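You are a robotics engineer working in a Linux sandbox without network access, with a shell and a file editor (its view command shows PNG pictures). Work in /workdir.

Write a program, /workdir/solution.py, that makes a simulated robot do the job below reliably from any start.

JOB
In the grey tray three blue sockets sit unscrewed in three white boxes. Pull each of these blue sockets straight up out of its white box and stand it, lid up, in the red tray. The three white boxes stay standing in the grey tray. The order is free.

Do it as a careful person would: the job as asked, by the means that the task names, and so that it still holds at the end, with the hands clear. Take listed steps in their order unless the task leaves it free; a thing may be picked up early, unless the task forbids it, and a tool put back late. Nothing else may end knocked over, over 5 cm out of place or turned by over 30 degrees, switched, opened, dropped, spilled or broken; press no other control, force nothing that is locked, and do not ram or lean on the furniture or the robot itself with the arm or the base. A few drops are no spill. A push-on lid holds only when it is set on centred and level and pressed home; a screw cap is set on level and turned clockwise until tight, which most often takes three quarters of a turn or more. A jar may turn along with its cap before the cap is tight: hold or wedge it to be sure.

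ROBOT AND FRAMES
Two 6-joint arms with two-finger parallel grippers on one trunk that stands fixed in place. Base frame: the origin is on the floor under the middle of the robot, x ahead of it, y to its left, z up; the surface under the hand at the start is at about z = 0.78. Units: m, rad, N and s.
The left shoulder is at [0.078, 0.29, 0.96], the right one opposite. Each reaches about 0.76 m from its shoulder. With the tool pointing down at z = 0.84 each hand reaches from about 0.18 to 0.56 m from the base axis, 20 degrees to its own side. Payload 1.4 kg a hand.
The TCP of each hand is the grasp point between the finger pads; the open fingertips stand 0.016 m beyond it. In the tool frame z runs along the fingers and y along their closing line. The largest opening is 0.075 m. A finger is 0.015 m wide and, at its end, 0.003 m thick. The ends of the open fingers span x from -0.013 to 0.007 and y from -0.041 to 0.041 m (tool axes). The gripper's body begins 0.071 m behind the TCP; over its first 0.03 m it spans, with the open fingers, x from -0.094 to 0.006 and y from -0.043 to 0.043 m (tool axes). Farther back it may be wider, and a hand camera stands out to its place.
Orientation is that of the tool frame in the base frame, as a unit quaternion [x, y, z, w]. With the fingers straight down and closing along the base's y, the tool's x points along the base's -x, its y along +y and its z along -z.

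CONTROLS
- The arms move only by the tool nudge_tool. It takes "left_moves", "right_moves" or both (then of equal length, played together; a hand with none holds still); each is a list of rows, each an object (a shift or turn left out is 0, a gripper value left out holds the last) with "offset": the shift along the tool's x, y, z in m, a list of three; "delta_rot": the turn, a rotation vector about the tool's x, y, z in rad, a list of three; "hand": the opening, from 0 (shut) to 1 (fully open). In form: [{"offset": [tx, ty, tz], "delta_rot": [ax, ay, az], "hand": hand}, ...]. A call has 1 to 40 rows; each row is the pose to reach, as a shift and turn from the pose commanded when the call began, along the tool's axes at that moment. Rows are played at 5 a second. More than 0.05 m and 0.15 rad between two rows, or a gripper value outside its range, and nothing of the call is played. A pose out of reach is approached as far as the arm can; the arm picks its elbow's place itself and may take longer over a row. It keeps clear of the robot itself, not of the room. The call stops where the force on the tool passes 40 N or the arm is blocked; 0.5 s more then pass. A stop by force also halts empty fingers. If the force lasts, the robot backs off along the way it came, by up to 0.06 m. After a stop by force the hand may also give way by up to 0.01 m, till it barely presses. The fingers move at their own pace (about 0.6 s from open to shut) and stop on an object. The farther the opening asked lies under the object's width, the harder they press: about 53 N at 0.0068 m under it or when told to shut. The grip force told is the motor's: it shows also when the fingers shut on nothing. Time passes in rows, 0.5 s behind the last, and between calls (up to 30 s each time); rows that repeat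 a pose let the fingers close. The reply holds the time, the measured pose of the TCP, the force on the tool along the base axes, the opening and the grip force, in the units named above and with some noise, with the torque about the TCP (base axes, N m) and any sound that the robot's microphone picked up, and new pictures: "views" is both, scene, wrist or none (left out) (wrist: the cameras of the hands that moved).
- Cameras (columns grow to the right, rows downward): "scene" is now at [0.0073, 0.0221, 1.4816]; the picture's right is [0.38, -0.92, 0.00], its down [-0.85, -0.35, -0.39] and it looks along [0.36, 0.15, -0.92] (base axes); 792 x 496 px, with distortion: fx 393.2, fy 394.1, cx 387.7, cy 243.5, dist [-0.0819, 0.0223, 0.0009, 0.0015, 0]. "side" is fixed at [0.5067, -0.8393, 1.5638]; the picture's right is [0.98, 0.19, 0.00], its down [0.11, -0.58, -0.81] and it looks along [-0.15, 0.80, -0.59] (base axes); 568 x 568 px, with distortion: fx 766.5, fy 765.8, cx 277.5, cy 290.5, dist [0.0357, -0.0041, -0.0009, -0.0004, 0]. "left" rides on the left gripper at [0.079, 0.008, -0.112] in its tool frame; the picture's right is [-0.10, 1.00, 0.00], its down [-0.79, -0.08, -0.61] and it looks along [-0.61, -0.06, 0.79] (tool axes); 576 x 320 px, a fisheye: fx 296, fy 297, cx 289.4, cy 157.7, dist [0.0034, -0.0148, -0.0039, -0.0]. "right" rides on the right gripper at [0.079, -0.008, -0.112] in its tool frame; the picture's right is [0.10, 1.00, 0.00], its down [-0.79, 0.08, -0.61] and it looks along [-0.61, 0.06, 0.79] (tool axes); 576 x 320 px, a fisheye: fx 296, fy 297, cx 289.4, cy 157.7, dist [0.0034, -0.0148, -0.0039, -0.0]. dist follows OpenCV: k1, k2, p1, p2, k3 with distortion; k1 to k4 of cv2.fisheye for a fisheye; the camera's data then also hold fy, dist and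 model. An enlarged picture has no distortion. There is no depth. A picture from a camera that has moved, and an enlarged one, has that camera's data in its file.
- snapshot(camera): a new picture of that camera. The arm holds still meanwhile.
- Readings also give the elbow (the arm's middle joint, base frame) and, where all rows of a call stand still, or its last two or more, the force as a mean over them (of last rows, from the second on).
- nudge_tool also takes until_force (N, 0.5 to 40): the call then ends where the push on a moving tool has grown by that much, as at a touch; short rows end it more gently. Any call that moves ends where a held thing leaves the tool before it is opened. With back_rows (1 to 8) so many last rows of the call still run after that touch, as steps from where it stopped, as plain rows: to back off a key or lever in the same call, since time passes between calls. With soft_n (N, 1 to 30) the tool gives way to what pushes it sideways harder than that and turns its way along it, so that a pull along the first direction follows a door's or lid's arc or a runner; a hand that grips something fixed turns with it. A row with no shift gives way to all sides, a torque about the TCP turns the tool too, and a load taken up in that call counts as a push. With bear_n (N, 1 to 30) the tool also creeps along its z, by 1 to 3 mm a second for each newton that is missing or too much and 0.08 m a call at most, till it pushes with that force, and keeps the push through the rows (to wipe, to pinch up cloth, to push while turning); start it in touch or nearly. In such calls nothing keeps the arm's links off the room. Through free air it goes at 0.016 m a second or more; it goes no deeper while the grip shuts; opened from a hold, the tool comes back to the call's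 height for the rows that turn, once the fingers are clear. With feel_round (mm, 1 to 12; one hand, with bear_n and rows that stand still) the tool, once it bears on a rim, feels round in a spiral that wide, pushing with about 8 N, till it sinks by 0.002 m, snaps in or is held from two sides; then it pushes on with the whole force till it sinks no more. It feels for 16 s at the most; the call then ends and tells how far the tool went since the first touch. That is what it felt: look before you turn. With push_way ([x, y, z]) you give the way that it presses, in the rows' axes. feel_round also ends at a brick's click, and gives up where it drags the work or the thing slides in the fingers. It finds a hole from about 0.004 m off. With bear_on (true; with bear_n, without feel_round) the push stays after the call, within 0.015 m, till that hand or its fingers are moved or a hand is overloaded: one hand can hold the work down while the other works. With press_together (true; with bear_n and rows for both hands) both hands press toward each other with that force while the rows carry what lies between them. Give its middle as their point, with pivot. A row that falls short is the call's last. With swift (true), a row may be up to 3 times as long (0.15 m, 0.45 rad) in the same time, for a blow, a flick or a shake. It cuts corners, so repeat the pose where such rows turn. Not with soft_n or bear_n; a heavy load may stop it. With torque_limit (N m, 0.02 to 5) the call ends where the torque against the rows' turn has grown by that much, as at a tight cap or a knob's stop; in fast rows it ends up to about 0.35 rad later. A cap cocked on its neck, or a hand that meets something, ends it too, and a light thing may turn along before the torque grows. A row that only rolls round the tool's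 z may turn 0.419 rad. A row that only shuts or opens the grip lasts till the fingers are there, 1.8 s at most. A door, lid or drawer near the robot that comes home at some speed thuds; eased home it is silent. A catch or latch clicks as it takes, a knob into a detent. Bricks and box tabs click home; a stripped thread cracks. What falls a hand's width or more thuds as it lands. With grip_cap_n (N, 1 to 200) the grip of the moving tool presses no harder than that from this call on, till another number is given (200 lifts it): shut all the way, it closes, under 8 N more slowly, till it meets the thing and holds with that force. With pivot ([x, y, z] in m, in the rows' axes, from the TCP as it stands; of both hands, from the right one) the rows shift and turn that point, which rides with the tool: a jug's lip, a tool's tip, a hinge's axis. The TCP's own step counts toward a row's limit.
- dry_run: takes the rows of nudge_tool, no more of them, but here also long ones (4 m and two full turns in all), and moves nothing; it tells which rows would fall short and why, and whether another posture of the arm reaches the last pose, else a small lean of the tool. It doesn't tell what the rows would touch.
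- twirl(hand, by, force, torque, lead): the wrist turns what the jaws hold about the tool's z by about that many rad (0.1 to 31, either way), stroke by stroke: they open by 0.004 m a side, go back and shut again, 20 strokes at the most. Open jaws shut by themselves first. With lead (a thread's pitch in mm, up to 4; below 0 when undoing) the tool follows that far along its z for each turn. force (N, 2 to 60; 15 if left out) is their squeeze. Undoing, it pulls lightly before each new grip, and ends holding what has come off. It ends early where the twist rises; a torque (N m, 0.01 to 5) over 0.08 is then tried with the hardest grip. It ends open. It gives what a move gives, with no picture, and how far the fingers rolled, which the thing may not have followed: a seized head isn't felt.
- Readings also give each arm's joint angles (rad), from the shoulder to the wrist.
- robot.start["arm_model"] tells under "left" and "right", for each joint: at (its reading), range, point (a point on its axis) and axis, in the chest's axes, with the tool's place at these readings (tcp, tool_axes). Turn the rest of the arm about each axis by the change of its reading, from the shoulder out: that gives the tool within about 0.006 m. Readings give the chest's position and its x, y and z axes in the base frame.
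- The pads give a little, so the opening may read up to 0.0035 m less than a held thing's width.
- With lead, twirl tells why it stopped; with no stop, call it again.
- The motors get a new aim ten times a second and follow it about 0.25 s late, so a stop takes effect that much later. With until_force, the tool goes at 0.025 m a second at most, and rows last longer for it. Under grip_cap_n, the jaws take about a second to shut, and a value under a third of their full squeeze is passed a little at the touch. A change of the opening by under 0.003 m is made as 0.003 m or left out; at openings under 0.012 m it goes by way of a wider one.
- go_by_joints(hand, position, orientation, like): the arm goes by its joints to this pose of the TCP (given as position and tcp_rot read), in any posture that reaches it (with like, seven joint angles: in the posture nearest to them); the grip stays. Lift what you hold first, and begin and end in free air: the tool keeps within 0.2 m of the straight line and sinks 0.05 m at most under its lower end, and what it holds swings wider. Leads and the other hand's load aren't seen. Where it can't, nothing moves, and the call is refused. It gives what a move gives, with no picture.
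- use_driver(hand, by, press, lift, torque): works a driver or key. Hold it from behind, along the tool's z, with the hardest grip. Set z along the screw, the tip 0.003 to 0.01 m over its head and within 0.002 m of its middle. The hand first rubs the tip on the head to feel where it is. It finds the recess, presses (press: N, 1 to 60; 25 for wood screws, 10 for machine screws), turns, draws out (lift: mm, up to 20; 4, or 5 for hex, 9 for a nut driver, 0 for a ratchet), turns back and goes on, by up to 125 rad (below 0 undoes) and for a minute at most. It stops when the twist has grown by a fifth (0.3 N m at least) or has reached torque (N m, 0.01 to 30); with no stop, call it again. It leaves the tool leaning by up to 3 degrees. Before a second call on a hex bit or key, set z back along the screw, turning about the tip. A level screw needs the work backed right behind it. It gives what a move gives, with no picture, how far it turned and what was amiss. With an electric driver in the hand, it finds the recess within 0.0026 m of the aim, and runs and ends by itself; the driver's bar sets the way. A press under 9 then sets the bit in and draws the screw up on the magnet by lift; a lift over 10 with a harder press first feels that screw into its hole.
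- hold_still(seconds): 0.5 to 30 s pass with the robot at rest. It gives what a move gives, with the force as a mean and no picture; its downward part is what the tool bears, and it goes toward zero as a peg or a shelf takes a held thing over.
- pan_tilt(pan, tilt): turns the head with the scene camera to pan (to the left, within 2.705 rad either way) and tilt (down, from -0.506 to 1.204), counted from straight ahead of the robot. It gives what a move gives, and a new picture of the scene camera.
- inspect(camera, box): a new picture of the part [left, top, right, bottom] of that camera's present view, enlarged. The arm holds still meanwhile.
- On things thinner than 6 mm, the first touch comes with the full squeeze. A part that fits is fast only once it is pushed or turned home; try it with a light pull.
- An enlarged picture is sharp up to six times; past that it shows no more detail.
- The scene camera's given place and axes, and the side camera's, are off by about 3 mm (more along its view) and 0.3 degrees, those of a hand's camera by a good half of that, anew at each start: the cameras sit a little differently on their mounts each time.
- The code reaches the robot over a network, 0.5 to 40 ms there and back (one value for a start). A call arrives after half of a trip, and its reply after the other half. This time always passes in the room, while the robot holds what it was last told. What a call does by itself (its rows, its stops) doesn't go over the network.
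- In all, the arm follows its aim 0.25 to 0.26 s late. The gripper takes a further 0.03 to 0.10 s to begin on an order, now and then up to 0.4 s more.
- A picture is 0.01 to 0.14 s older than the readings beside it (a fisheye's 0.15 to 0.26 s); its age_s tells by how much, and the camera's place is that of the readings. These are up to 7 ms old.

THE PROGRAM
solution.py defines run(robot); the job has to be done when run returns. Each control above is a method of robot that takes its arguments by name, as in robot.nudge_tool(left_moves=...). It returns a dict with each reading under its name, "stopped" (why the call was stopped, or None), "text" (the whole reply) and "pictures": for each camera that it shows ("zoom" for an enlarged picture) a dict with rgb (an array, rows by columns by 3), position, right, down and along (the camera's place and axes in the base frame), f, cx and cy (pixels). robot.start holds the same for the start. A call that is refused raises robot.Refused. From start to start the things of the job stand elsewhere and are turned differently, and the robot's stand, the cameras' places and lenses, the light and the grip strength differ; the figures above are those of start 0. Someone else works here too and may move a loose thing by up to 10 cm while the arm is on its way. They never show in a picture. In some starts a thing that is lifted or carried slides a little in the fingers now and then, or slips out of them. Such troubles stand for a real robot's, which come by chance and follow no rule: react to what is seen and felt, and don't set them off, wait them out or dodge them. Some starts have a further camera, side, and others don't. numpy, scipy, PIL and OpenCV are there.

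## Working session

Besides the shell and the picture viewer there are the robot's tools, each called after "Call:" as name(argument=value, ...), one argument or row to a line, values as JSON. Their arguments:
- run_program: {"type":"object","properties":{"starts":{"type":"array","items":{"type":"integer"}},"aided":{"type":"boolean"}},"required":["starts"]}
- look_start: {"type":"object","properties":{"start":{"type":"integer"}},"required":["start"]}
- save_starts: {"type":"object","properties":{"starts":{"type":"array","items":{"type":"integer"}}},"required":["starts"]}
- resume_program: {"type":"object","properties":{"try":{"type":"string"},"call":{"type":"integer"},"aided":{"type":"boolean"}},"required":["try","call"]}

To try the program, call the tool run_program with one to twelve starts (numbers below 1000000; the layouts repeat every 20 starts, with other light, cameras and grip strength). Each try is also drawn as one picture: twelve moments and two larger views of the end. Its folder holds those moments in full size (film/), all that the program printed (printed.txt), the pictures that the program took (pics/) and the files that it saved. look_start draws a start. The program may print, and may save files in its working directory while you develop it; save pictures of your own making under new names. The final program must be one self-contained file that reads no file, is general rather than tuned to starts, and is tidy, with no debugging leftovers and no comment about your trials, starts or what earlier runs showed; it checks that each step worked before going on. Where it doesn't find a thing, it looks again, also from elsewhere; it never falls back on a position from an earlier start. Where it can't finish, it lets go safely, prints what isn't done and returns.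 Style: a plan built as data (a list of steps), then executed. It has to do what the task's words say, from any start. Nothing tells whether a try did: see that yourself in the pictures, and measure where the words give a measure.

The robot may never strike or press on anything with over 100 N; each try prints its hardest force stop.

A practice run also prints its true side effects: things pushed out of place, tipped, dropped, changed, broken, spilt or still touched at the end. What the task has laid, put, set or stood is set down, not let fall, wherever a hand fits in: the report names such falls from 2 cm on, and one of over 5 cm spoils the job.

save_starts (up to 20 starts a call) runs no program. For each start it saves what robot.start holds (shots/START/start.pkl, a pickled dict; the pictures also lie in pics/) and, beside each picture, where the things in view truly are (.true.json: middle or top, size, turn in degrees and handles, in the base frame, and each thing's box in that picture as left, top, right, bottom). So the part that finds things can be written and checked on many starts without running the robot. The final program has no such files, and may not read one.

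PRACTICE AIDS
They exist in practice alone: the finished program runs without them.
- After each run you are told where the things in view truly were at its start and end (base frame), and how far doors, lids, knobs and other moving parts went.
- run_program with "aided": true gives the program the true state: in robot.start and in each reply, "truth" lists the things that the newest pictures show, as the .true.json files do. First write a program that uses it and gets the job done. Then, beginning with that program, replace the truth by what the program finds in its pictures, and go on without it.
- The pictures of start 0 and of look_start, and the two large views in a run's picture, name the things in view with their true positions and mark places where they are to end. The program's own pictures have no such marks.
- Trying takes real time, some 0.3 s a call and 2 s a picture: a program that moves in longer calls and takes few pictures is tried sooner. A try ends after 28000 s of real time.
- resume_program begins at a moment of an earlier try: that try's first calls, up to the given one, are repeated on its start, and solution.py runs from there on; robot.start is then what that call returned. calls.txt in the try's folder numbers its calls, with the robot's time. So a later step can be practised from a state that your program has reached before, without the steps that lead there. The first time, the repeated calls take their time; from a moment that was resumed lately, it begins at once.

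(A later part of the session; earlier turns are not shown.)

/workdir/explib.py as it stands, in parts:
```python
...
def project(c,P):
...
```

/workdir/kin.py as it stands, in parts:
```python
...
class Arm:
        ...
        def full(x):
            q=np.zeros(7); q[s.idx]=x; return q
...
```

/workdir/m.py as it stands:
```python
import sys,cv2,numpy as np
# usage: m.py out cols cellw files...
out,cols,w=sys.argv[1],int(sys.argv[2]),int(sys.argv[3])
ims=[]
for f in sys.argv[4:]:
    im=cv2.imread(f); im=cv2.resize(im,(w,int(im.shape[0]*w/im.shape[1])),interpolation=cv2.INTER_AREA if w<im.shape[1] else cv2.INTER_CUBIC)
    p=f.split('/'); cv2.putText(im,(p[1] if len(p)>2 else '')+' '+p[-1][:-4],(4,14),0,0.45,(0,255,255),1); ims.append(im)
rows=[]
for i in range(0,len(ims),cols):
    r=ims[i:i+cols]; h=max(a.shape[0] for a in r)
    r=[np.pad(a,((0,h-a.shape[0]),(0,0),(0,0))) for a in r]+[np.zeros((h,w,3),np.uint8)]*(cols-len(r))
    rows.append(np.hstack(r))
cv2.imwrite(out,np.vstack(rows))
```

```bash
cd /workdir; ls runs/003_start0; head -62 runs/003_start0/printed.txt; cat > dump.py <<'E'
import pickle,sys,cv2,os
run=sys.argv[1]
L=pickle.load(open(f'runs/{run}/log.pkl','rb'))
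os.makedirs(f'd/{run}',exist_ok=True)
for i,e in enumerate(L): cv2.imwrite(f'd/{run}/{i:03d}_{e["tag"]}.png',e['pic']['rgb'][:,:,::-1])
E
python3 dump.py 003_start0; python3 m.py pics/a.png 4 450 d/003_start0/*_z?.png; python3 m.py pics/b.png 4 450 d/003_start0/*_s?.png d/003_start0/*fing*
```

```text
calls.txt
film
film.png
log.pkl
pics
printed.txt
solution.py
move t 2.2 err mm [ 3.2  0.3 -0.1] deg [-0.46 -0.23 -0.12] F [2.2, 1.0, 2.1] open 0.075 0.0 None []
move t 4.1 err mm [-1.5  2.   2.9] deg [-0.36  0.04  0.04] F [-7.0, 6.3, -1.8] open 0.075 0.1 None []
hold t 5.2 err mm [-1.3  2.2  3.1] deg [-0.36 -0.07  0.04] F [-4.4, 4.6, -1.4] open 0.075 0.0 None []
hold t 6.2 err mm [-1.2  2.2  3.1] deg [-0.36 -0.07  0.04] F [-5.2, 2.9, -0.6] open 0.075 0.1 None []
hold t 7.7 err mm [-1.2  2.1  3.1] deg [-0.36 -0.07  0.04] F [-4.2, 3.2, -0.2] open 0.075 0.0 None []
move t 8.7 err mm [-3.   0.6  3. ] deg [0.   0.04 0.  ] F [-8.0, 4.8, -0.7] open 0.075 0.0 None []
hold t 9.8 err mm [-2.9  0.6  3.1] deg [0.   0.04 0.  ] F [-4.7, 2.9, 0.6] open 0.075 0.0 None []
hold t 10.8 err mm [-2.9  0.6  3.1] deg [0.   0.04 0.  ] F [-5.6, 2.7, -1.6] open 0.075 0.1 None []
hold t 12.3 err mm [-2.8  0.7  3.2] deg [-0.02  0.04  0.11] F [-4.5, 2.9, -0.1] open 0.075 0.1 None []
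move t 13.6 err mm [ 0.8  0.6 -4.1] deg [-0.05  0.74  0.47] F [4.6, -3.5, -0.6] open 0.075 0.2 None []
hold t 14.6 err mm [ 0.   1.3 -4.6] deg [-0.01  0.85  0.36] F [2.1, -0.7, -0.7] open 0.075 0.1 None []
hold t 15.6 err mm [ 0.   1.3 -4.6] deg [-0.01  0.85  0.36] F [2.8, -1.3, -0.7] open 0.075 0.0 None []
hold t 17.1 err mm [ 0.   1.2 -4.6] deg [-0.01  0.85  0.36] F [3.3, -1.1, -1.3] open 0.075 0.0 None []
move t 19.0 err mm [-1.6  0.1  2.5] deg [-0.05 -0.48  0.45] F [-9.1, 4.2, -1.7] open 0.075 0.0 None []
hold t 20.0 err mm [-0.5 -0.4  3.1] deg [ 0.01 -0.49  0.24] F [-4.4, 2.3, 0.1] open 0.075 0.1 None []
hold t 21.0 err mm [-0.4 -0.4  3.2] deg [ 0.01 -0.49  0.24] F [-4.9, 2.5, -0.6] open 0.075 0.1 None []
hold t 22.6 err mm [-0.4 -0.3  3.2] deg [ 0.01 -0.49  0.24] F [-4.8, 1.8, -1.1] open 0.075 0.1 None []
move t 25.2 err mm [-0.3  1.1  4.1] deg [-0.41  0.15  0.01] F [-9.0, 8.7, -1.4] open 0.075 0.0 None []
hold t 26.2 err mm [0.  0.8 3.6] deg [-0.49  0.13 -0.13] F [-5.1, 3.8, -1.2] open 0.075 0.0 None []
hold t 27.2 err mm [0.1 0.7 3.6] deg [-0.49  0.13 -0.13] F [-3.3, 4.1, -0.9] open 0.075 0.1 None []
hold t 28.8 err mm [0.1 0.7 3.6] deg [-0.49  0.13 -0.13] F [-3.7, 5.2, -0.9] open 0.075 0.0 None []
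move t 30.6 err mm [-0.2 -0.9  4.1] deg [-0.04 -0.97  0.34] F [-9.0, 5.3, -2.7] open 0.075 0.0 None []
hold t 31.6 err mm [-0.1 -0.9  4.2] deg [-0.04 -0.97  0.34] F [-7.1, 3.3, -1.3] open 0.075 0.1 None []
hold t 32.7 err mm [-0.1 -0.8  4.2] deg [-0.04 -0.97  0.34] F [-6.9, 4.0, -0.9] open 0.075 0.0 None []
hold t 34.2 err mm [ 0.  -0.8  4.2] deg [-0.04 -0.97  0.34] F [-6.8, 3.6, -1.3] open 0.075 0.1 None []
move t 36.0 err mm [ 0.5 -0.3 -5. ] deg [-0.05  0.71  0.1 ] F [6.6, -4.7, -0.9] open 0.075 0.0 None []
hold t 37.0 err mm [ 0.1 -0.2 -5.2] deg [0.1  0.71 0.05] F [3.1, -3.2, -1.1] open 0.075 0.1 None []
hold t 38.1 err mm [ 0.1 -0.2 -5.2] deg [0.1  0.71 0.05] F [2.6, -1.9, -0.5] open 0.075 0.0 None []
hold t 39.6 err mm [ 0.  -0.2 -5.2] deg [0.1  0.71 0.05] F [3.5, -3.2, -1.0] open 0.075 0.2 None []
move t 41.9 err mm [-1.1  0.6  3.6] deg [-0.11 -0.85 -0.03] F [-4.6, 2.7, -0.5] open 0.075 0.1 None []
(0.003, 0, 0)
move t 42.6 err mm [-1.  -1.   4.1] deg [-0.22 -0.85 -0.06] F [-5.1, 1.8, -1.4] open 0.075 0.1 None []
hold t 43.6 err mm [-0.8 -0.8  4.3] deg [-0.22 -0.85 -0.06] F [0.1, -1.0, 0.0] open 0.075 0.0 None []
hold t 45.1 err mm [-0.8 -0.7  4.1] deg [-0.22 -0.85 -0.06] F [-3.1, 2.1, -0.5] open 0.075 0.1 None []
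(0.003, 0, 0)
move t 46.0 err mm [-1.1 -1.   3.6] deg [-0.03 -0.74  0.11] F [-7.2, 3.9, -1.0] open 0.075 0.1 None []
hold t 47.0 err mm [-1.  -1.1  3.7] deg [-0.03 -0.74  0.11] F [-3.4, 3.5, -0.9] open 0.075 0.1 None []
hold t 48.5 err mm [-1.  -1.   3.8] deg [-0.03 -0.74  0.11] F [-4.3, 2.9, -1.8] open 0.075 0.1 None []
(-0.003, 0, 0)
move t 49.3 err mm [ 1.7 -2.6  3.7] deg [ 0.   -0.74  0.  ] F [-0.1, -0.2, 2.5] open 0.075 0.1 None []
hold t 50.4 err mm [ 1.9 -1.7  3.7] deg [-0.14 -0.74  0.08] F [-0.2, -0.2, 0.9] open 0.075 0.1 None []
hold t 51.9 err mm [ 1.9 -1.7  3.6] deg [-0.03 -0.74  0.11] F [0.5, -0.9, 1.5] open 0.075 0.0 None []
(0, 0.002, 0)
move t 52.7 err mm [ 0.6 -1.7  1.1] deg [ 0.11 -0.27  0.03] F [0.8, -2.0, 0.8] open 0.075 0.1 None []
hold t 53.7 err mm [ 0.6 -1.6  1.1] deg [ 0.11 -0.27  0.03] F [1.8, -2.6, 0.5] open 0.075 0.1 None []
hold t 55.2 err mm [ 0.6 -1.6  1. ] deg [ 0.11 -0.27  0.03] F [2.4, -1.6, 1.6] open 0.075 0.0 None []
(0, 0.002, 0)
move t 56.0 err mm [ 0.3 -1.8 -0.9] deg [ 0.3  -0.13  0.2 ] F [3.5, -2.0, -0.4] open 0.075 0.2 None []
hold t 57.1 err mm [ 0.3 -1.  -1.4] deg [ 0.41 -0.13  0.23] F [2.3, -3.5, 1.5] open 0.075 0.0 None []
hold t 58.6 err mm [ 0.2 -0.9 -1.4] deg [ 0.41 -0.13  0.23] F [2.5, -2.6, 1.0] open 0.075 0.0 None []
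(0, -0.002, 0)
move t 59.4 err mm [-0.1  0.6 -1.5] deg [ 0.41 -0.13  0.23] F [0.6, -0.7, -0.9] open 0.075 0.1 None []
hold t 60.4 err mm [ 0.   0.6 -1.5] deg [ 0.41 -0.13  0.23] F [-0.2, -0.8, 0.1] open 0.075 0.0 None []
hold t 62.0 err mm [ 0.   0.6 -1.5] deg [ 0.41 -0.13  0.23] F [0.3, 0.7, -0.2] open 0.075 0.2 None []
(0, 0, -0.002)
move t 62.8 err mm [-0.1  0.3  0.5] deg [ 0.41 -0.13  0.23] F [0.9, -0.7, 0.7] open 0.075 0.0 None []
hold t 63.8 err mm [-0.2  0.3  0.5] deg [ 0.41 -0.13  0.23] F [0.9, -0.2, 0.7] open 0.075 0.1 None []
hold t 65.3 err mm [-0.2  0.3  0.5] deg [ 0.41 -0.13  0.23] F [0.5, -0.3, 0.1] open 0.075 0.1 None []
(0, 0, -0.002)
move t 66.1 err mm [ 1.2 -0.2  3. ] deg [ 0.19 -0.38  0.17] F [2.2, -1.8, 1.0] open 0.075 0.1 None []
hold t 67.2 err mm [ 1.1 -0.2  2.9] deg [ 0.19 -0.38  0.17] F [1.8, -1.3, 0.1] open 0.075 0.1 None []
hold t 68.7 err mm [ 1.1 -0.2  2.8] deg [ 0.19 -0.38  0.17] F [1.7, -1.8, 1.7] open 0.075 0.0 None []
```

View /workdir/pics/a.png

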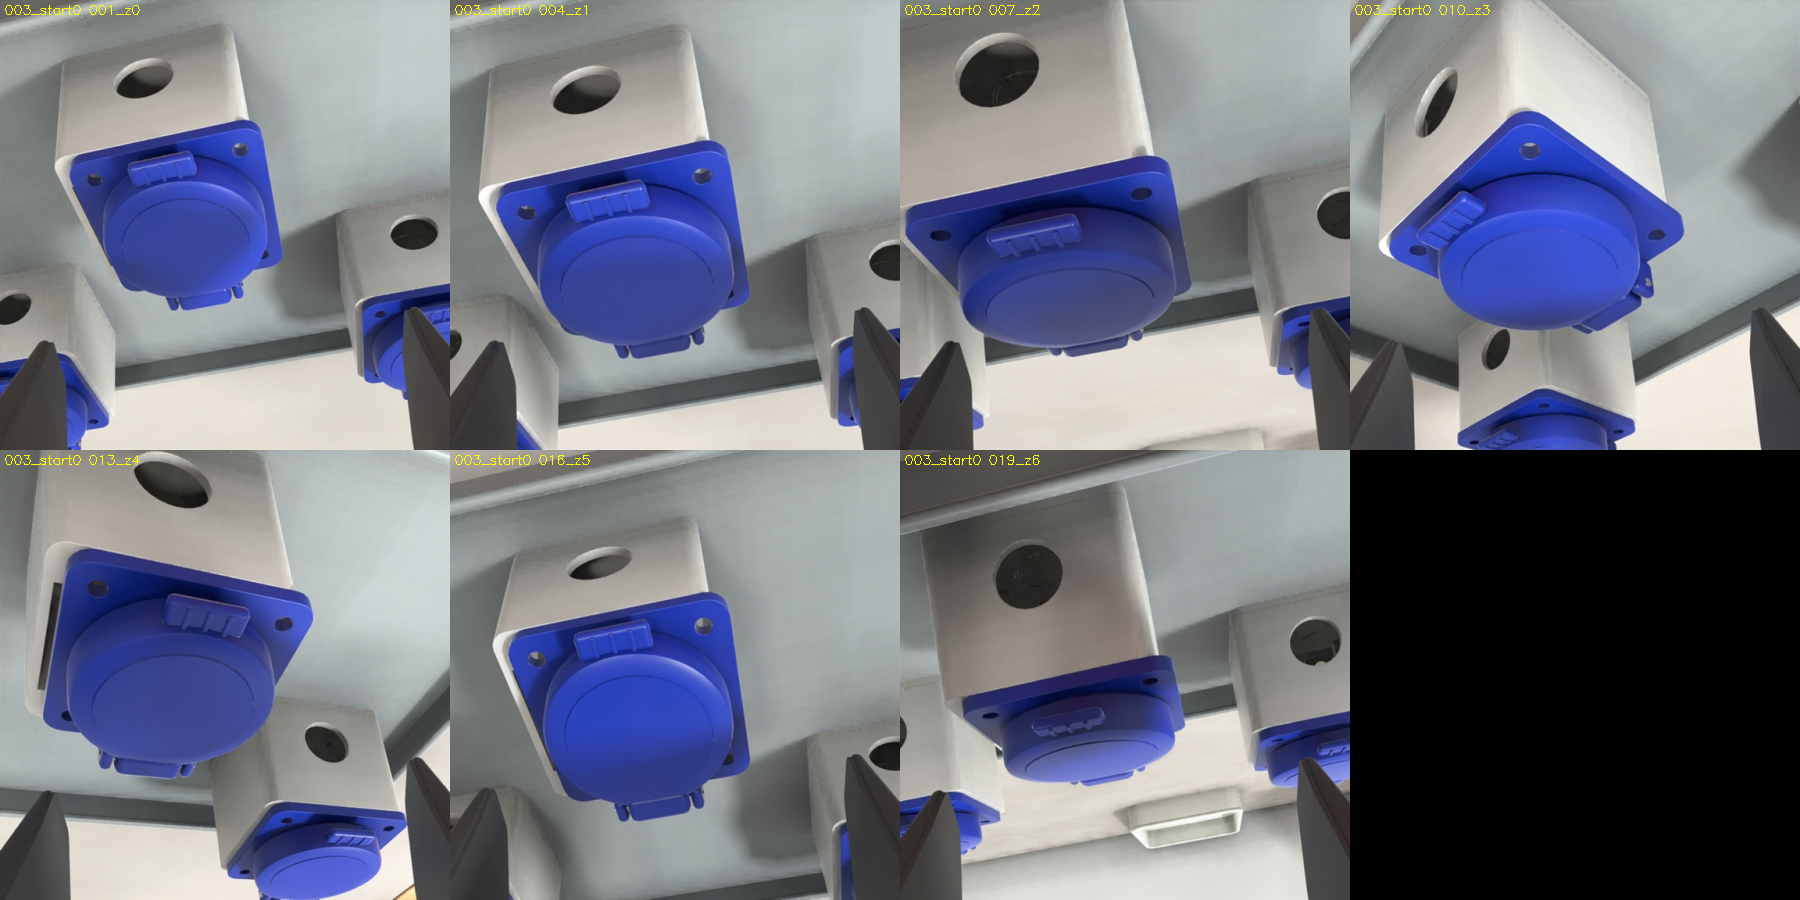

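View /workdir/pics/b.png

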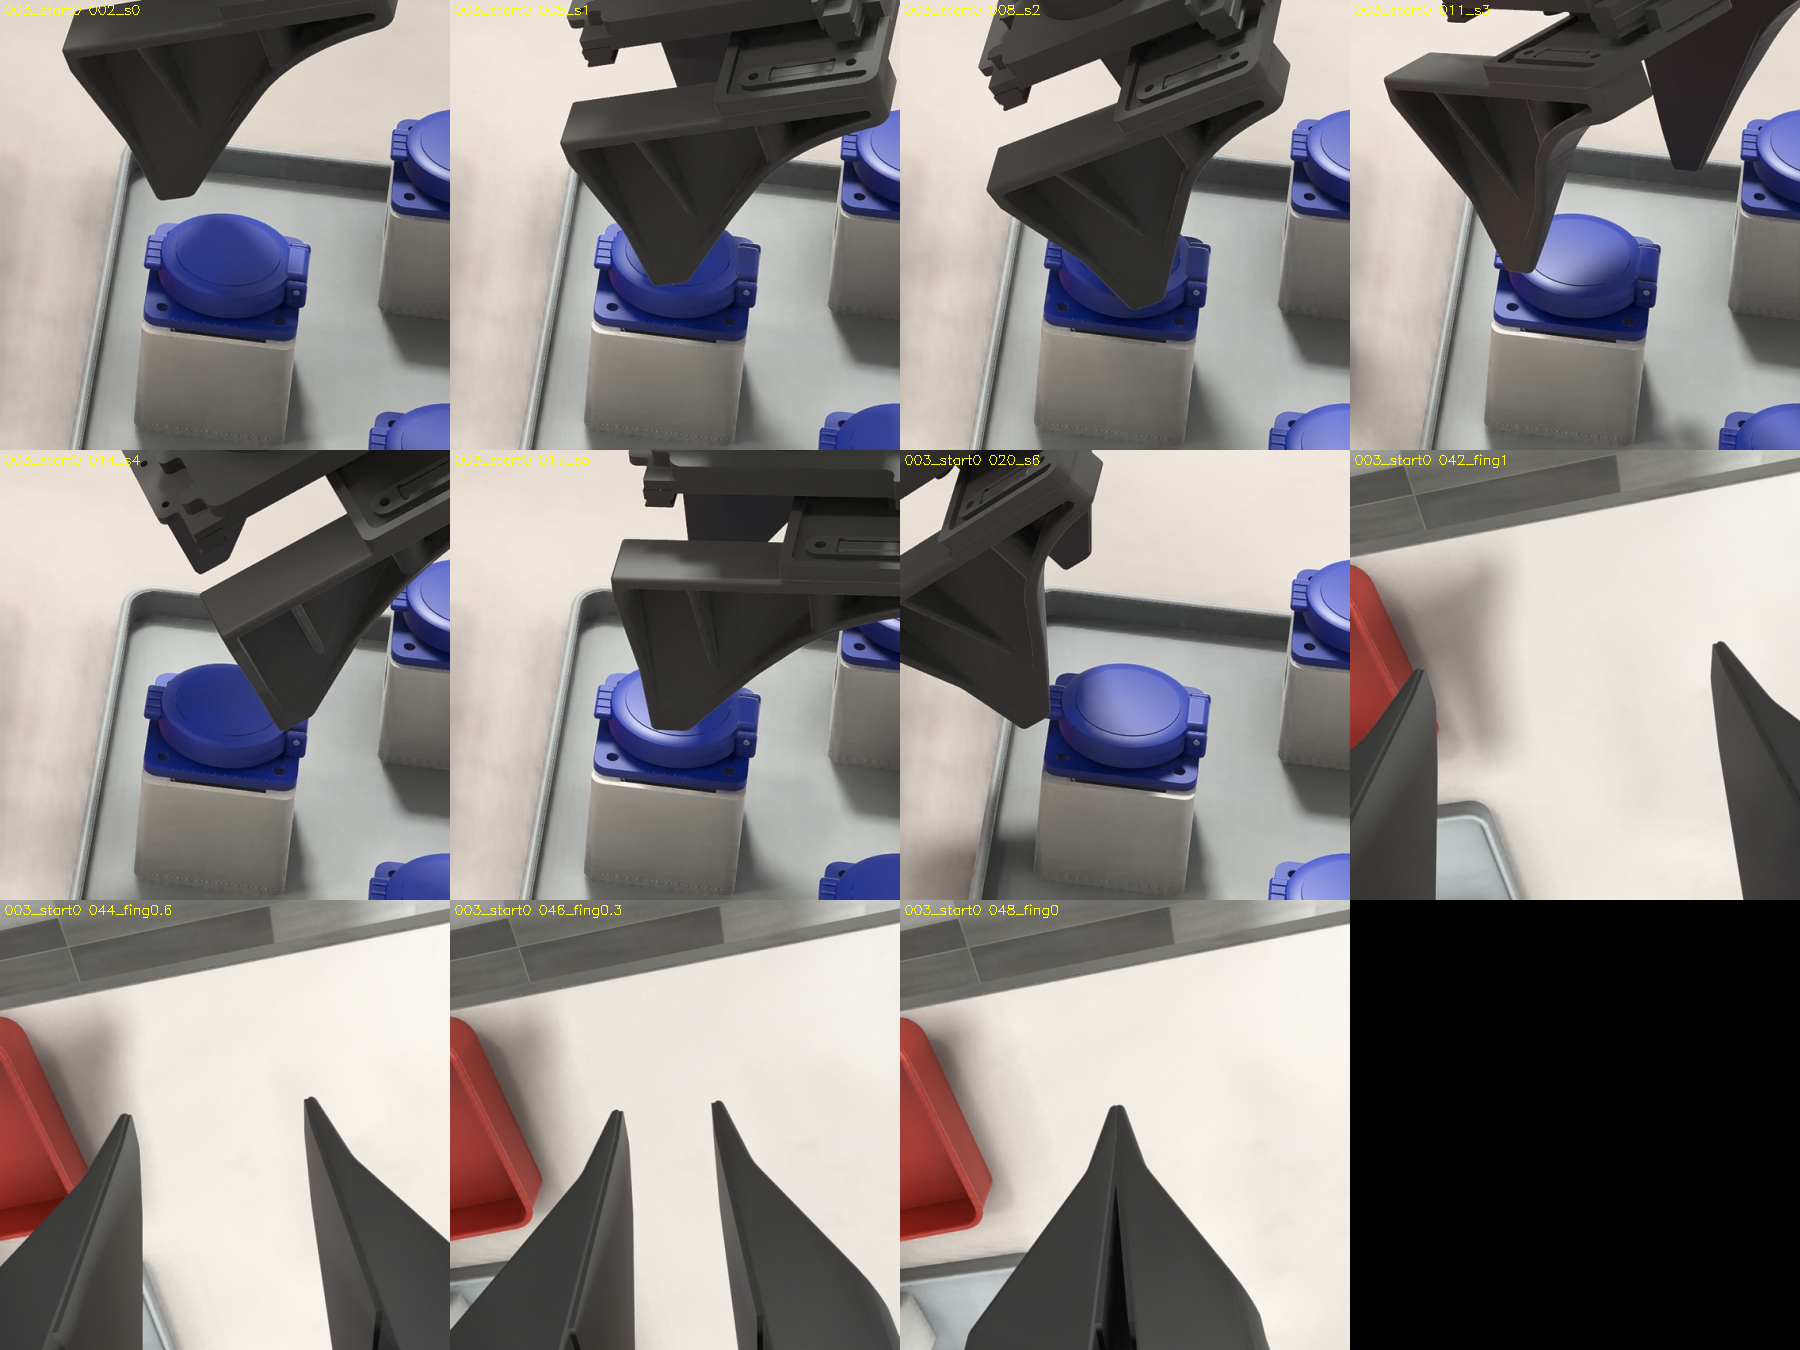

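```bash
cd /workdir; python3 m.py pics/a.png 2 900 d/003_start0/004_z1.png d/003_start0/010_z3.png d/003_start0/013_z4.png runs/002_start0/pics/002_zoom.png
```

```text
(no output)
```

View /workdir/pics/a.png

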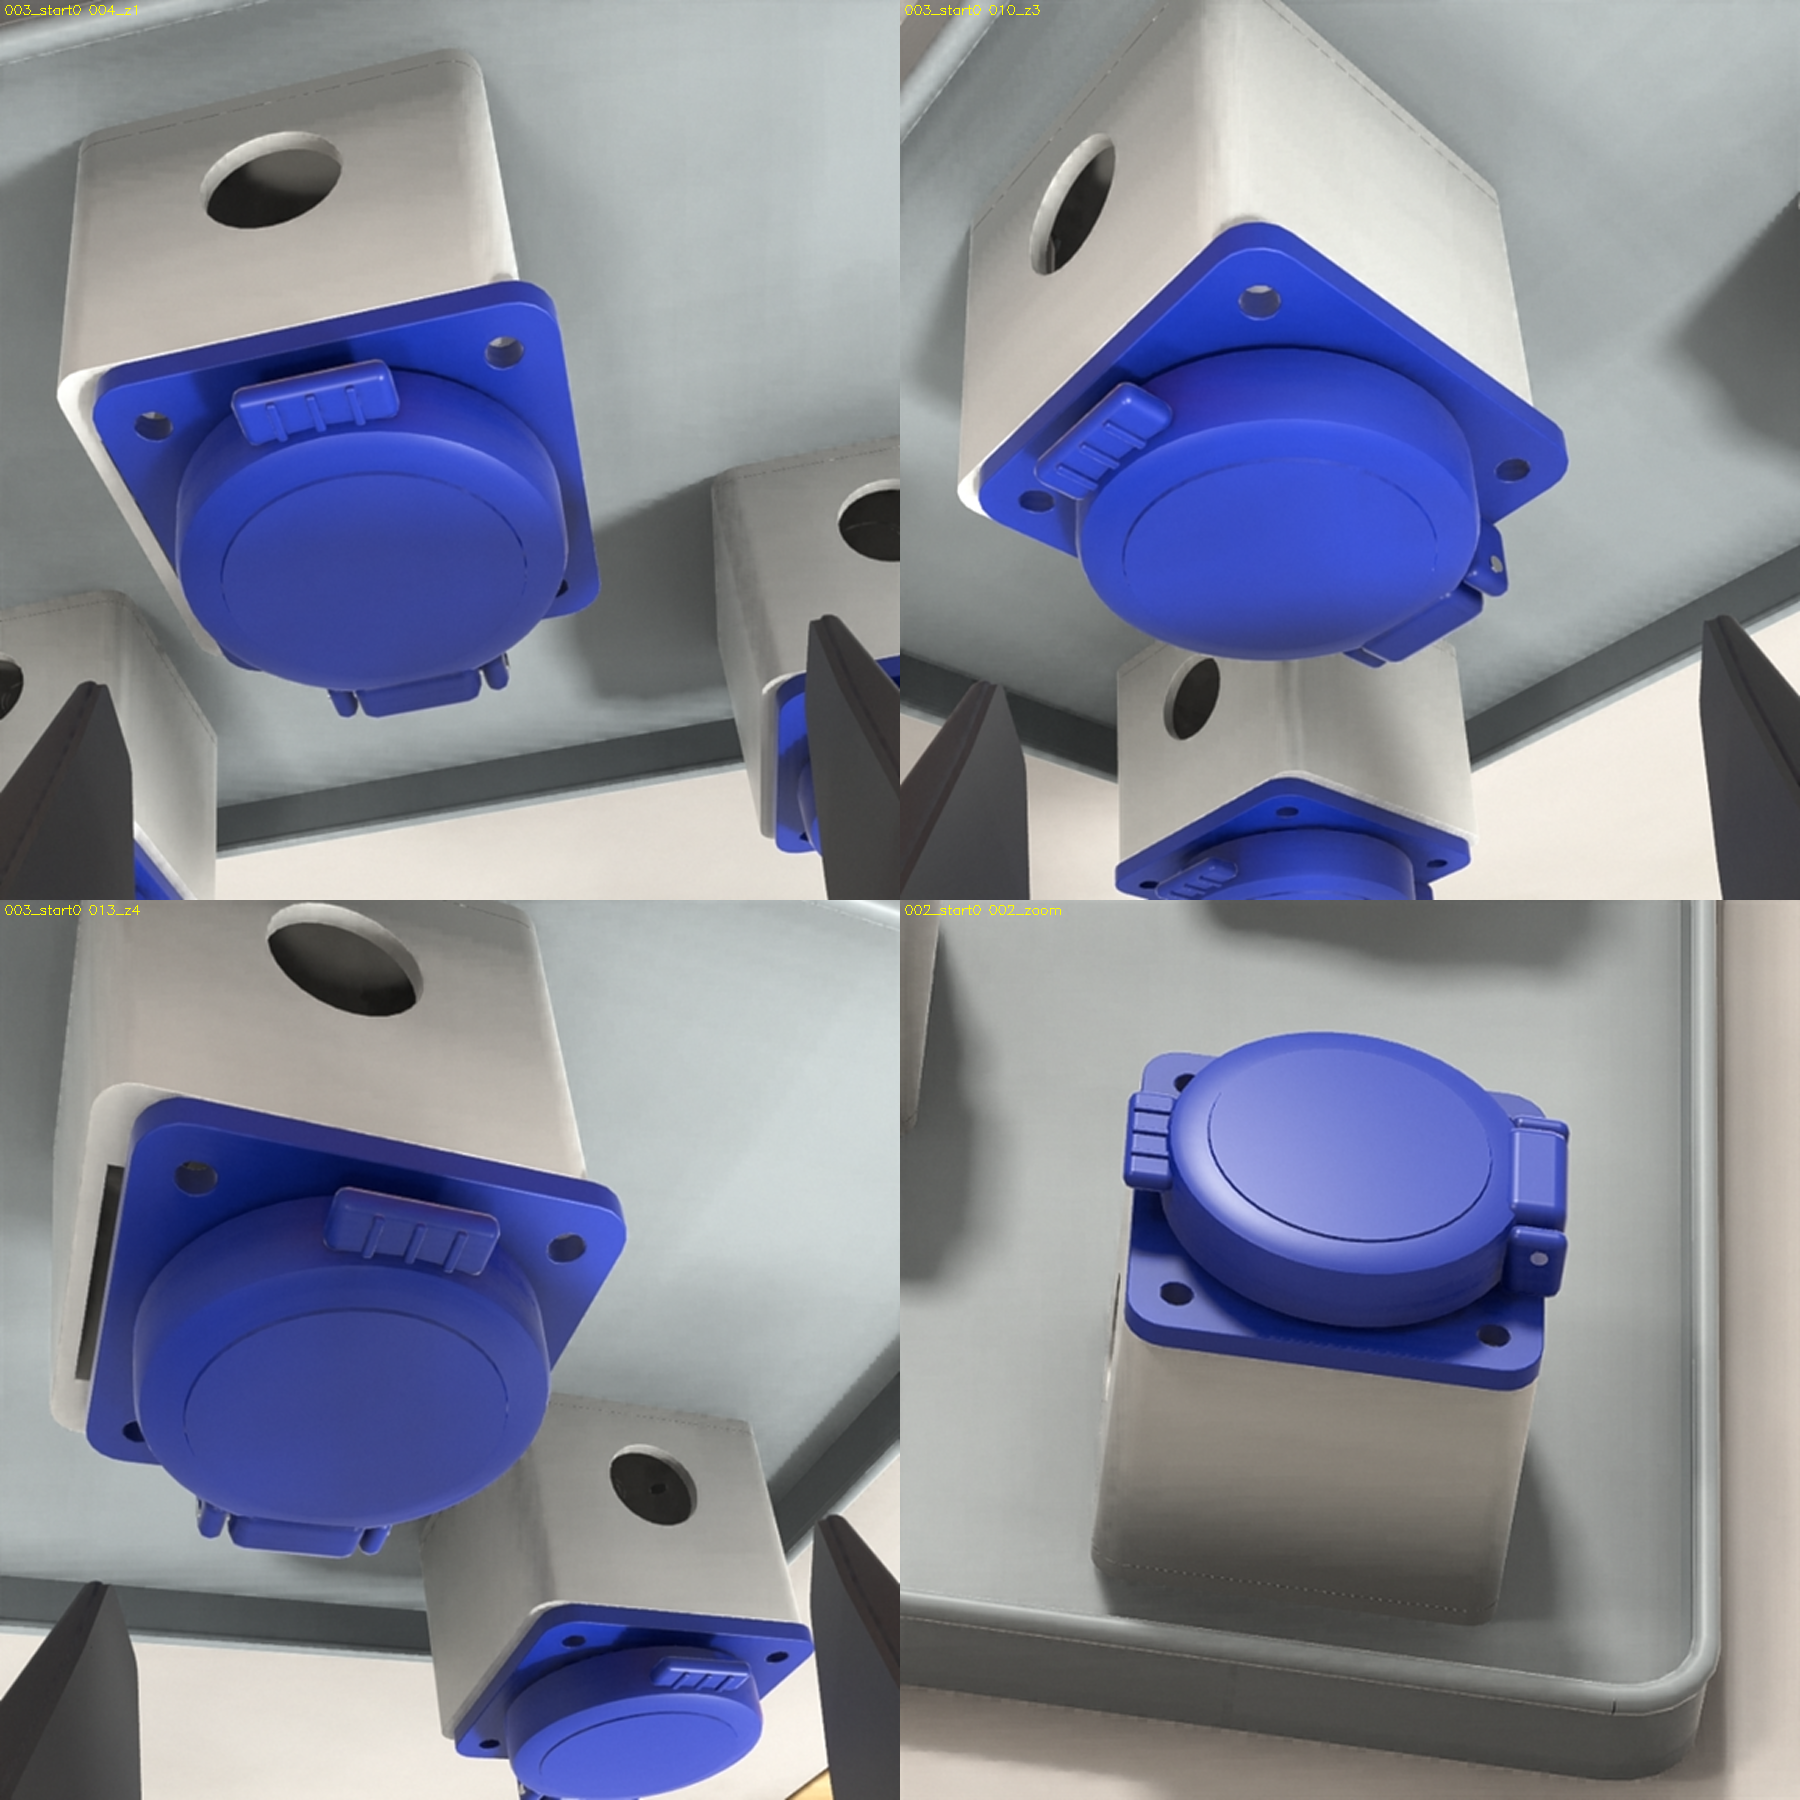

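```bash
cd /workdir; cat > fit0.py <<'E'
import numpy as np,pickle,cv2
from scipy.spatial.transform import Rotation as Rot
from scipy.optimize import least_squares
from scipy.ndimage import map_coordinates
from explib import project
def rrect(hx,hy,r,z,n=6,c=(0,0)):
    P=[]
    for k,(sx,sy) in enumerate([(1,1),(-1,1),(-1,-1),(1,-1)]):
        a=np.linspace(0,np.pi/2,n)+k*np.pi/2
        P.append(np.c_[c[0]+sx*(hx-r)+r*np.cos(a),c[1]+sy*(hy-r)+r*np.sin(a),np.full(n,z)])
    return np.vstack(P)
def ring(r,z,n=48,cx=0):
    a=np.arange(n)*2*np.pi/n; return np.c_[cx+r*np.cos(a),r*np.sin(a),np.full(n,z)]
def rbox(x0,x1,y0,y1,z0,z1,r=0.8):
    c=((x0+x1)/2,(y0+y1)/2); hx,hy=(x1-x0)/2,(y1-y0)/2
    return np.vstack([rrect(hx,hy,r,z0+r,3,c),rrect(hx,hy,r,z1-r,3,c),rrect(hx-r*.7,hy-r*.7,r*.3,z1,2,c),rrect(hx-r*.7,hy-r*.7,r*.3,z0,2,c)])
D0=dict(ft=3,fr=4,lr=21.5,lz=10,r2=20,z2=11.8,r3=17,z3=12.8,tx=-25.5,ty=8,tz0=9,tz1=11.5,hx=27,hy=8,hz0=8,hz1=12.5,gx=27,gy0=8.5,gy1=11.5,gz=12.5,gx0=20.5,lcx=0)
def parts(d):
    return [p/1000 for p in [np.vstack([rrect(25,25,d['fr'],0),rrect(25,25,d['fr'],d['ft'])]),
      np.vstack([ring(d['lr'],3.5,cx=d['lcx']),ring(d['lr'],d['lz'],cx=d['lcx']),ring(d['r2'],d['z2'],cx=d['lcx']),ring(d['r3'],d['z3'],cx=d['lcx'])]),
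      rbox(d['tx'],-18,-d['ty'],d['ty'],d['tz0'],d['tz1']),rbox(18,d['hx'],-d['hy'],d['hy'],d['hz0'],d['hz1']),
      rbox(d['gx0'],d['gx'],d['gy0'],d['gy1'],2,d['gz']),rbox(d['gx0'],d['gx'],-d['gy1'],-d['gy0'],2,d['gz'])]]
def sdf(hullpts,q):
    h=hullpts[cv2.convexHull(hullpts.astype(np.float32),returnPoints=False)[:,0]]
    e=np.roll(h,-1,0)-h; n=np.c_[e[:,1],-e[:,0]]/np.maximum(np.linalg.norm(e,axis=1),1e-9)[:,None]
    return (q@n.T-(n*h).sum(1)).max(1)
def outline(c,seed):
    im=c['rgb'].astype(np.float32); b=im[...,2]-(im[...,0]+im[...,1])/2
    m=((b>0.22*im[...,2])&(b>18)).astype(np.uint8)
    n,lab=cv2.connectedComponents(m); l=lab[int(seed[1]),int(seed[0])]
    cs=max(cv2.findContours((lab==l).astype(np.uint8),cv2.RETR_EXTERNAL,cv2.CHAIN_APPROX_NONE)[0],key=len)[:,0].astype(float)
    t=np.roll(cs,-3,0)-np.roll(cs,3,0); nn=np.c_[-t[:,1],t[:,0]]/np.maximum(np.linalg.norm(t,axis=1),1e-9)[:,None]
    cs,nn=cs[::3],nn[::3]
    s=np.arange(-4,4.01,0.25); Q=cs[:,None]+nn[:,None]*s[None,:,None]
    pr=map_coordinates(b,[Q[...,1],Q[...,0]],order=1,mode='nearest')
    hi,lo=pr[:,:4].mean(1),pr[:,-4:].mean(1)
    off=-4+0.25*(np.clip((pr-lo[:,None])/np.maximum(hi-lo,1)[:,None],0,1).sum(1)-0.5)
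    g=map_coordinates(im.mean(2),[Q[:,-1,1],Q[:,-1,0]],order=1,mode='nearest')
    h,w=m.shape; ok=(hi-lo>15)&(g>60)&(cs.min(1)>5)&(cs[:,0]<w-6)&(cs[:,1]<h-6)
    return (cs+nn*off[:,None])[ok]
def resid(c,q,P,x,S):
    R=Rot.from_rotvec(x[3:]).as_matrix()
    return np.min([sdf(project(c,p@R.T+S+x[:3]),q) for p in P],0)
if __name__=='__main__':
    L=pickle.load(open('runs/003_start0/log.pkl','rb'))
    S=np.array([0.488,0.044,0.825])
    V=[]
    for e in L:
        if e['tag'] in('z0','z1','z2','z4','z5','z6','z3','s0'):
            c=e['pic']; q=outline(c,project(c,S+[0,0,0.008])[0]); V.append((e,c,q))
    X=[]
    for e,c,q in V:
        x=np.zeros(6)
        for sc in(20,4,1): x=least_squares(lambda x:resid(c,q,parts(D0),x,S),x,loss='cauchy',f_scale=sc,x_scale=[.001]*3+[.02]*3).x
        r=resid(c,q,parts(D0),x,S); print(e['tag'],len(q),(x[:3]*1000).round(1),np.degrees(x[3:]).round(1),np.median(abs(r)).round(2)); X.append(x)
    K=list(D0); d0=np.array([D0[k] for k in K],float)
    def f(z):
        P=parts(dict(zip(K,z[:len(K)])))
        return np.concatenate([resid(c,q,P,z[len(K)+6*i:len(K)+6*i+6],S) for i,(e,c,q) in enumerate(V)]+[(z[:len(K)]-d0)*0.5])
    z=least_squares(f,np.r_[d0,np.ravel(X)],loss='cauchy',f_scale=1,x_scale=np.r_[np.ones(len(K)),np.tile([.001]*3+[.02]*3,len(V))],max_nfev=40).x
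    d=dict(zip(K,z[:len(K)].round(2).tolist())); print(d)
    for i,(e,c,q) in enumerate(V):
        x=z[len(K)+6*i:len(K)+6*i+6]; r=resid(c,q,parts(d),x,S)
        print(e['tag'],len(q),(x[:3]*1000).round(1),np.degrees(x[3:]).round(1),np.median(abs(r)).round(2))
        im=c['rgb'][:,:,::-1].copy(); R=Rot.from_rotvec(x[3:]).as_matrix()
        for p in parts(d): cv2.polylines(im,[cv2.convexHull((project(c,p@R.T+S+x[:3])*16).astype(np.int32))],True,(0,255,0),1,cv2.LINE_AA,4)
        for a,rr in zip(q,r):
            if abs(rr)>1.5: cv2.circle(im,tuple(int(v) for v in a),1,(0,0,255),-1)
        cv2.imwrite(f'd/fit_{e["tag"]}.png',im)
E
time python3 fit0.py;  python3 m.py pics/a.png 3 576 d/fit_*.png
```

```text
z0 275 [  2.6 -12.3   6.5] [-2.8 -2.5  5.2] 0.21
s0 170 [ 0.9  9.  -5.4] [ 4.4 -0.3  0.7] 0.7
z1 318 [  2.3 -10.4   5.5] [-3.  -2.8  5.3] 0.24
z2 323 [ -0.  -13.5   9. ] [-4.2 -3.4  4.8] 0.2
z3 288 [-4.6 -8.4  9.2] [-5.   1.1  3.8] 0.42
z4 304 [  5.3 -12.5   5.3] [-3.  -4.8  4.7] 0.48
z5 330 [ 2.7 -9.7  3.6] [-1.6 -2.3  5.5] 0.22
z6 232 [ -1.4 -11.9  11.7] [-5.3 -3.6  4.3] 0.23
{'ft': 3.3, 'fr': 5.0, 'lr': 21.66, 'lz': 12.84, 'r2': 22.06, 'z2': 11.48, 'r3': 17.0, 'z3': 12.8, 'tx': -26.82, 'ty': 7.52, 'tz0': 9.01, 'tz1': 11.9, 'hx': 26.31, 'hy': 7.56, 'hz0': 8.57, 'hz1': 13.6, 'gx': 26.57, 'gy0': 9.01, 'gy1': 11.29, 'gz': 12.52, 'gx0': 19.67, 'lcx': -0.01}
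z0 275 [  2.7 -12.3   6.2] [-2.9 -2.2  5.2] 0.08
s0 170 [ 1.3  3.6 -2.8] [-0.2  0.1  0.3] 0.11
z1 318 [  2.4 -10.4   5.2] [-2.9 -2.2  5.4] 0.09
z2 323 [  0.1 -13.5   8.5] [-4.3 -2.4  4.7] 0.09
z3 288 [-1.9 -9.8  6.1] [-2.9 -0.8  5.2] 0.08
z4 304 [  5.2 -12.6   5. ] [-3.  -4.2  4.8] 0.15
z5 330 [ 2.8 -9.7  3.3] [-1.7 -2.1  5.5] 0.11
z6 232 [ -1.2 -12.   11.2] [-5.4 -2.5  4.2] 0.15
real	0m19.610s
user	0m20.654s
sys	0m0.613s
```

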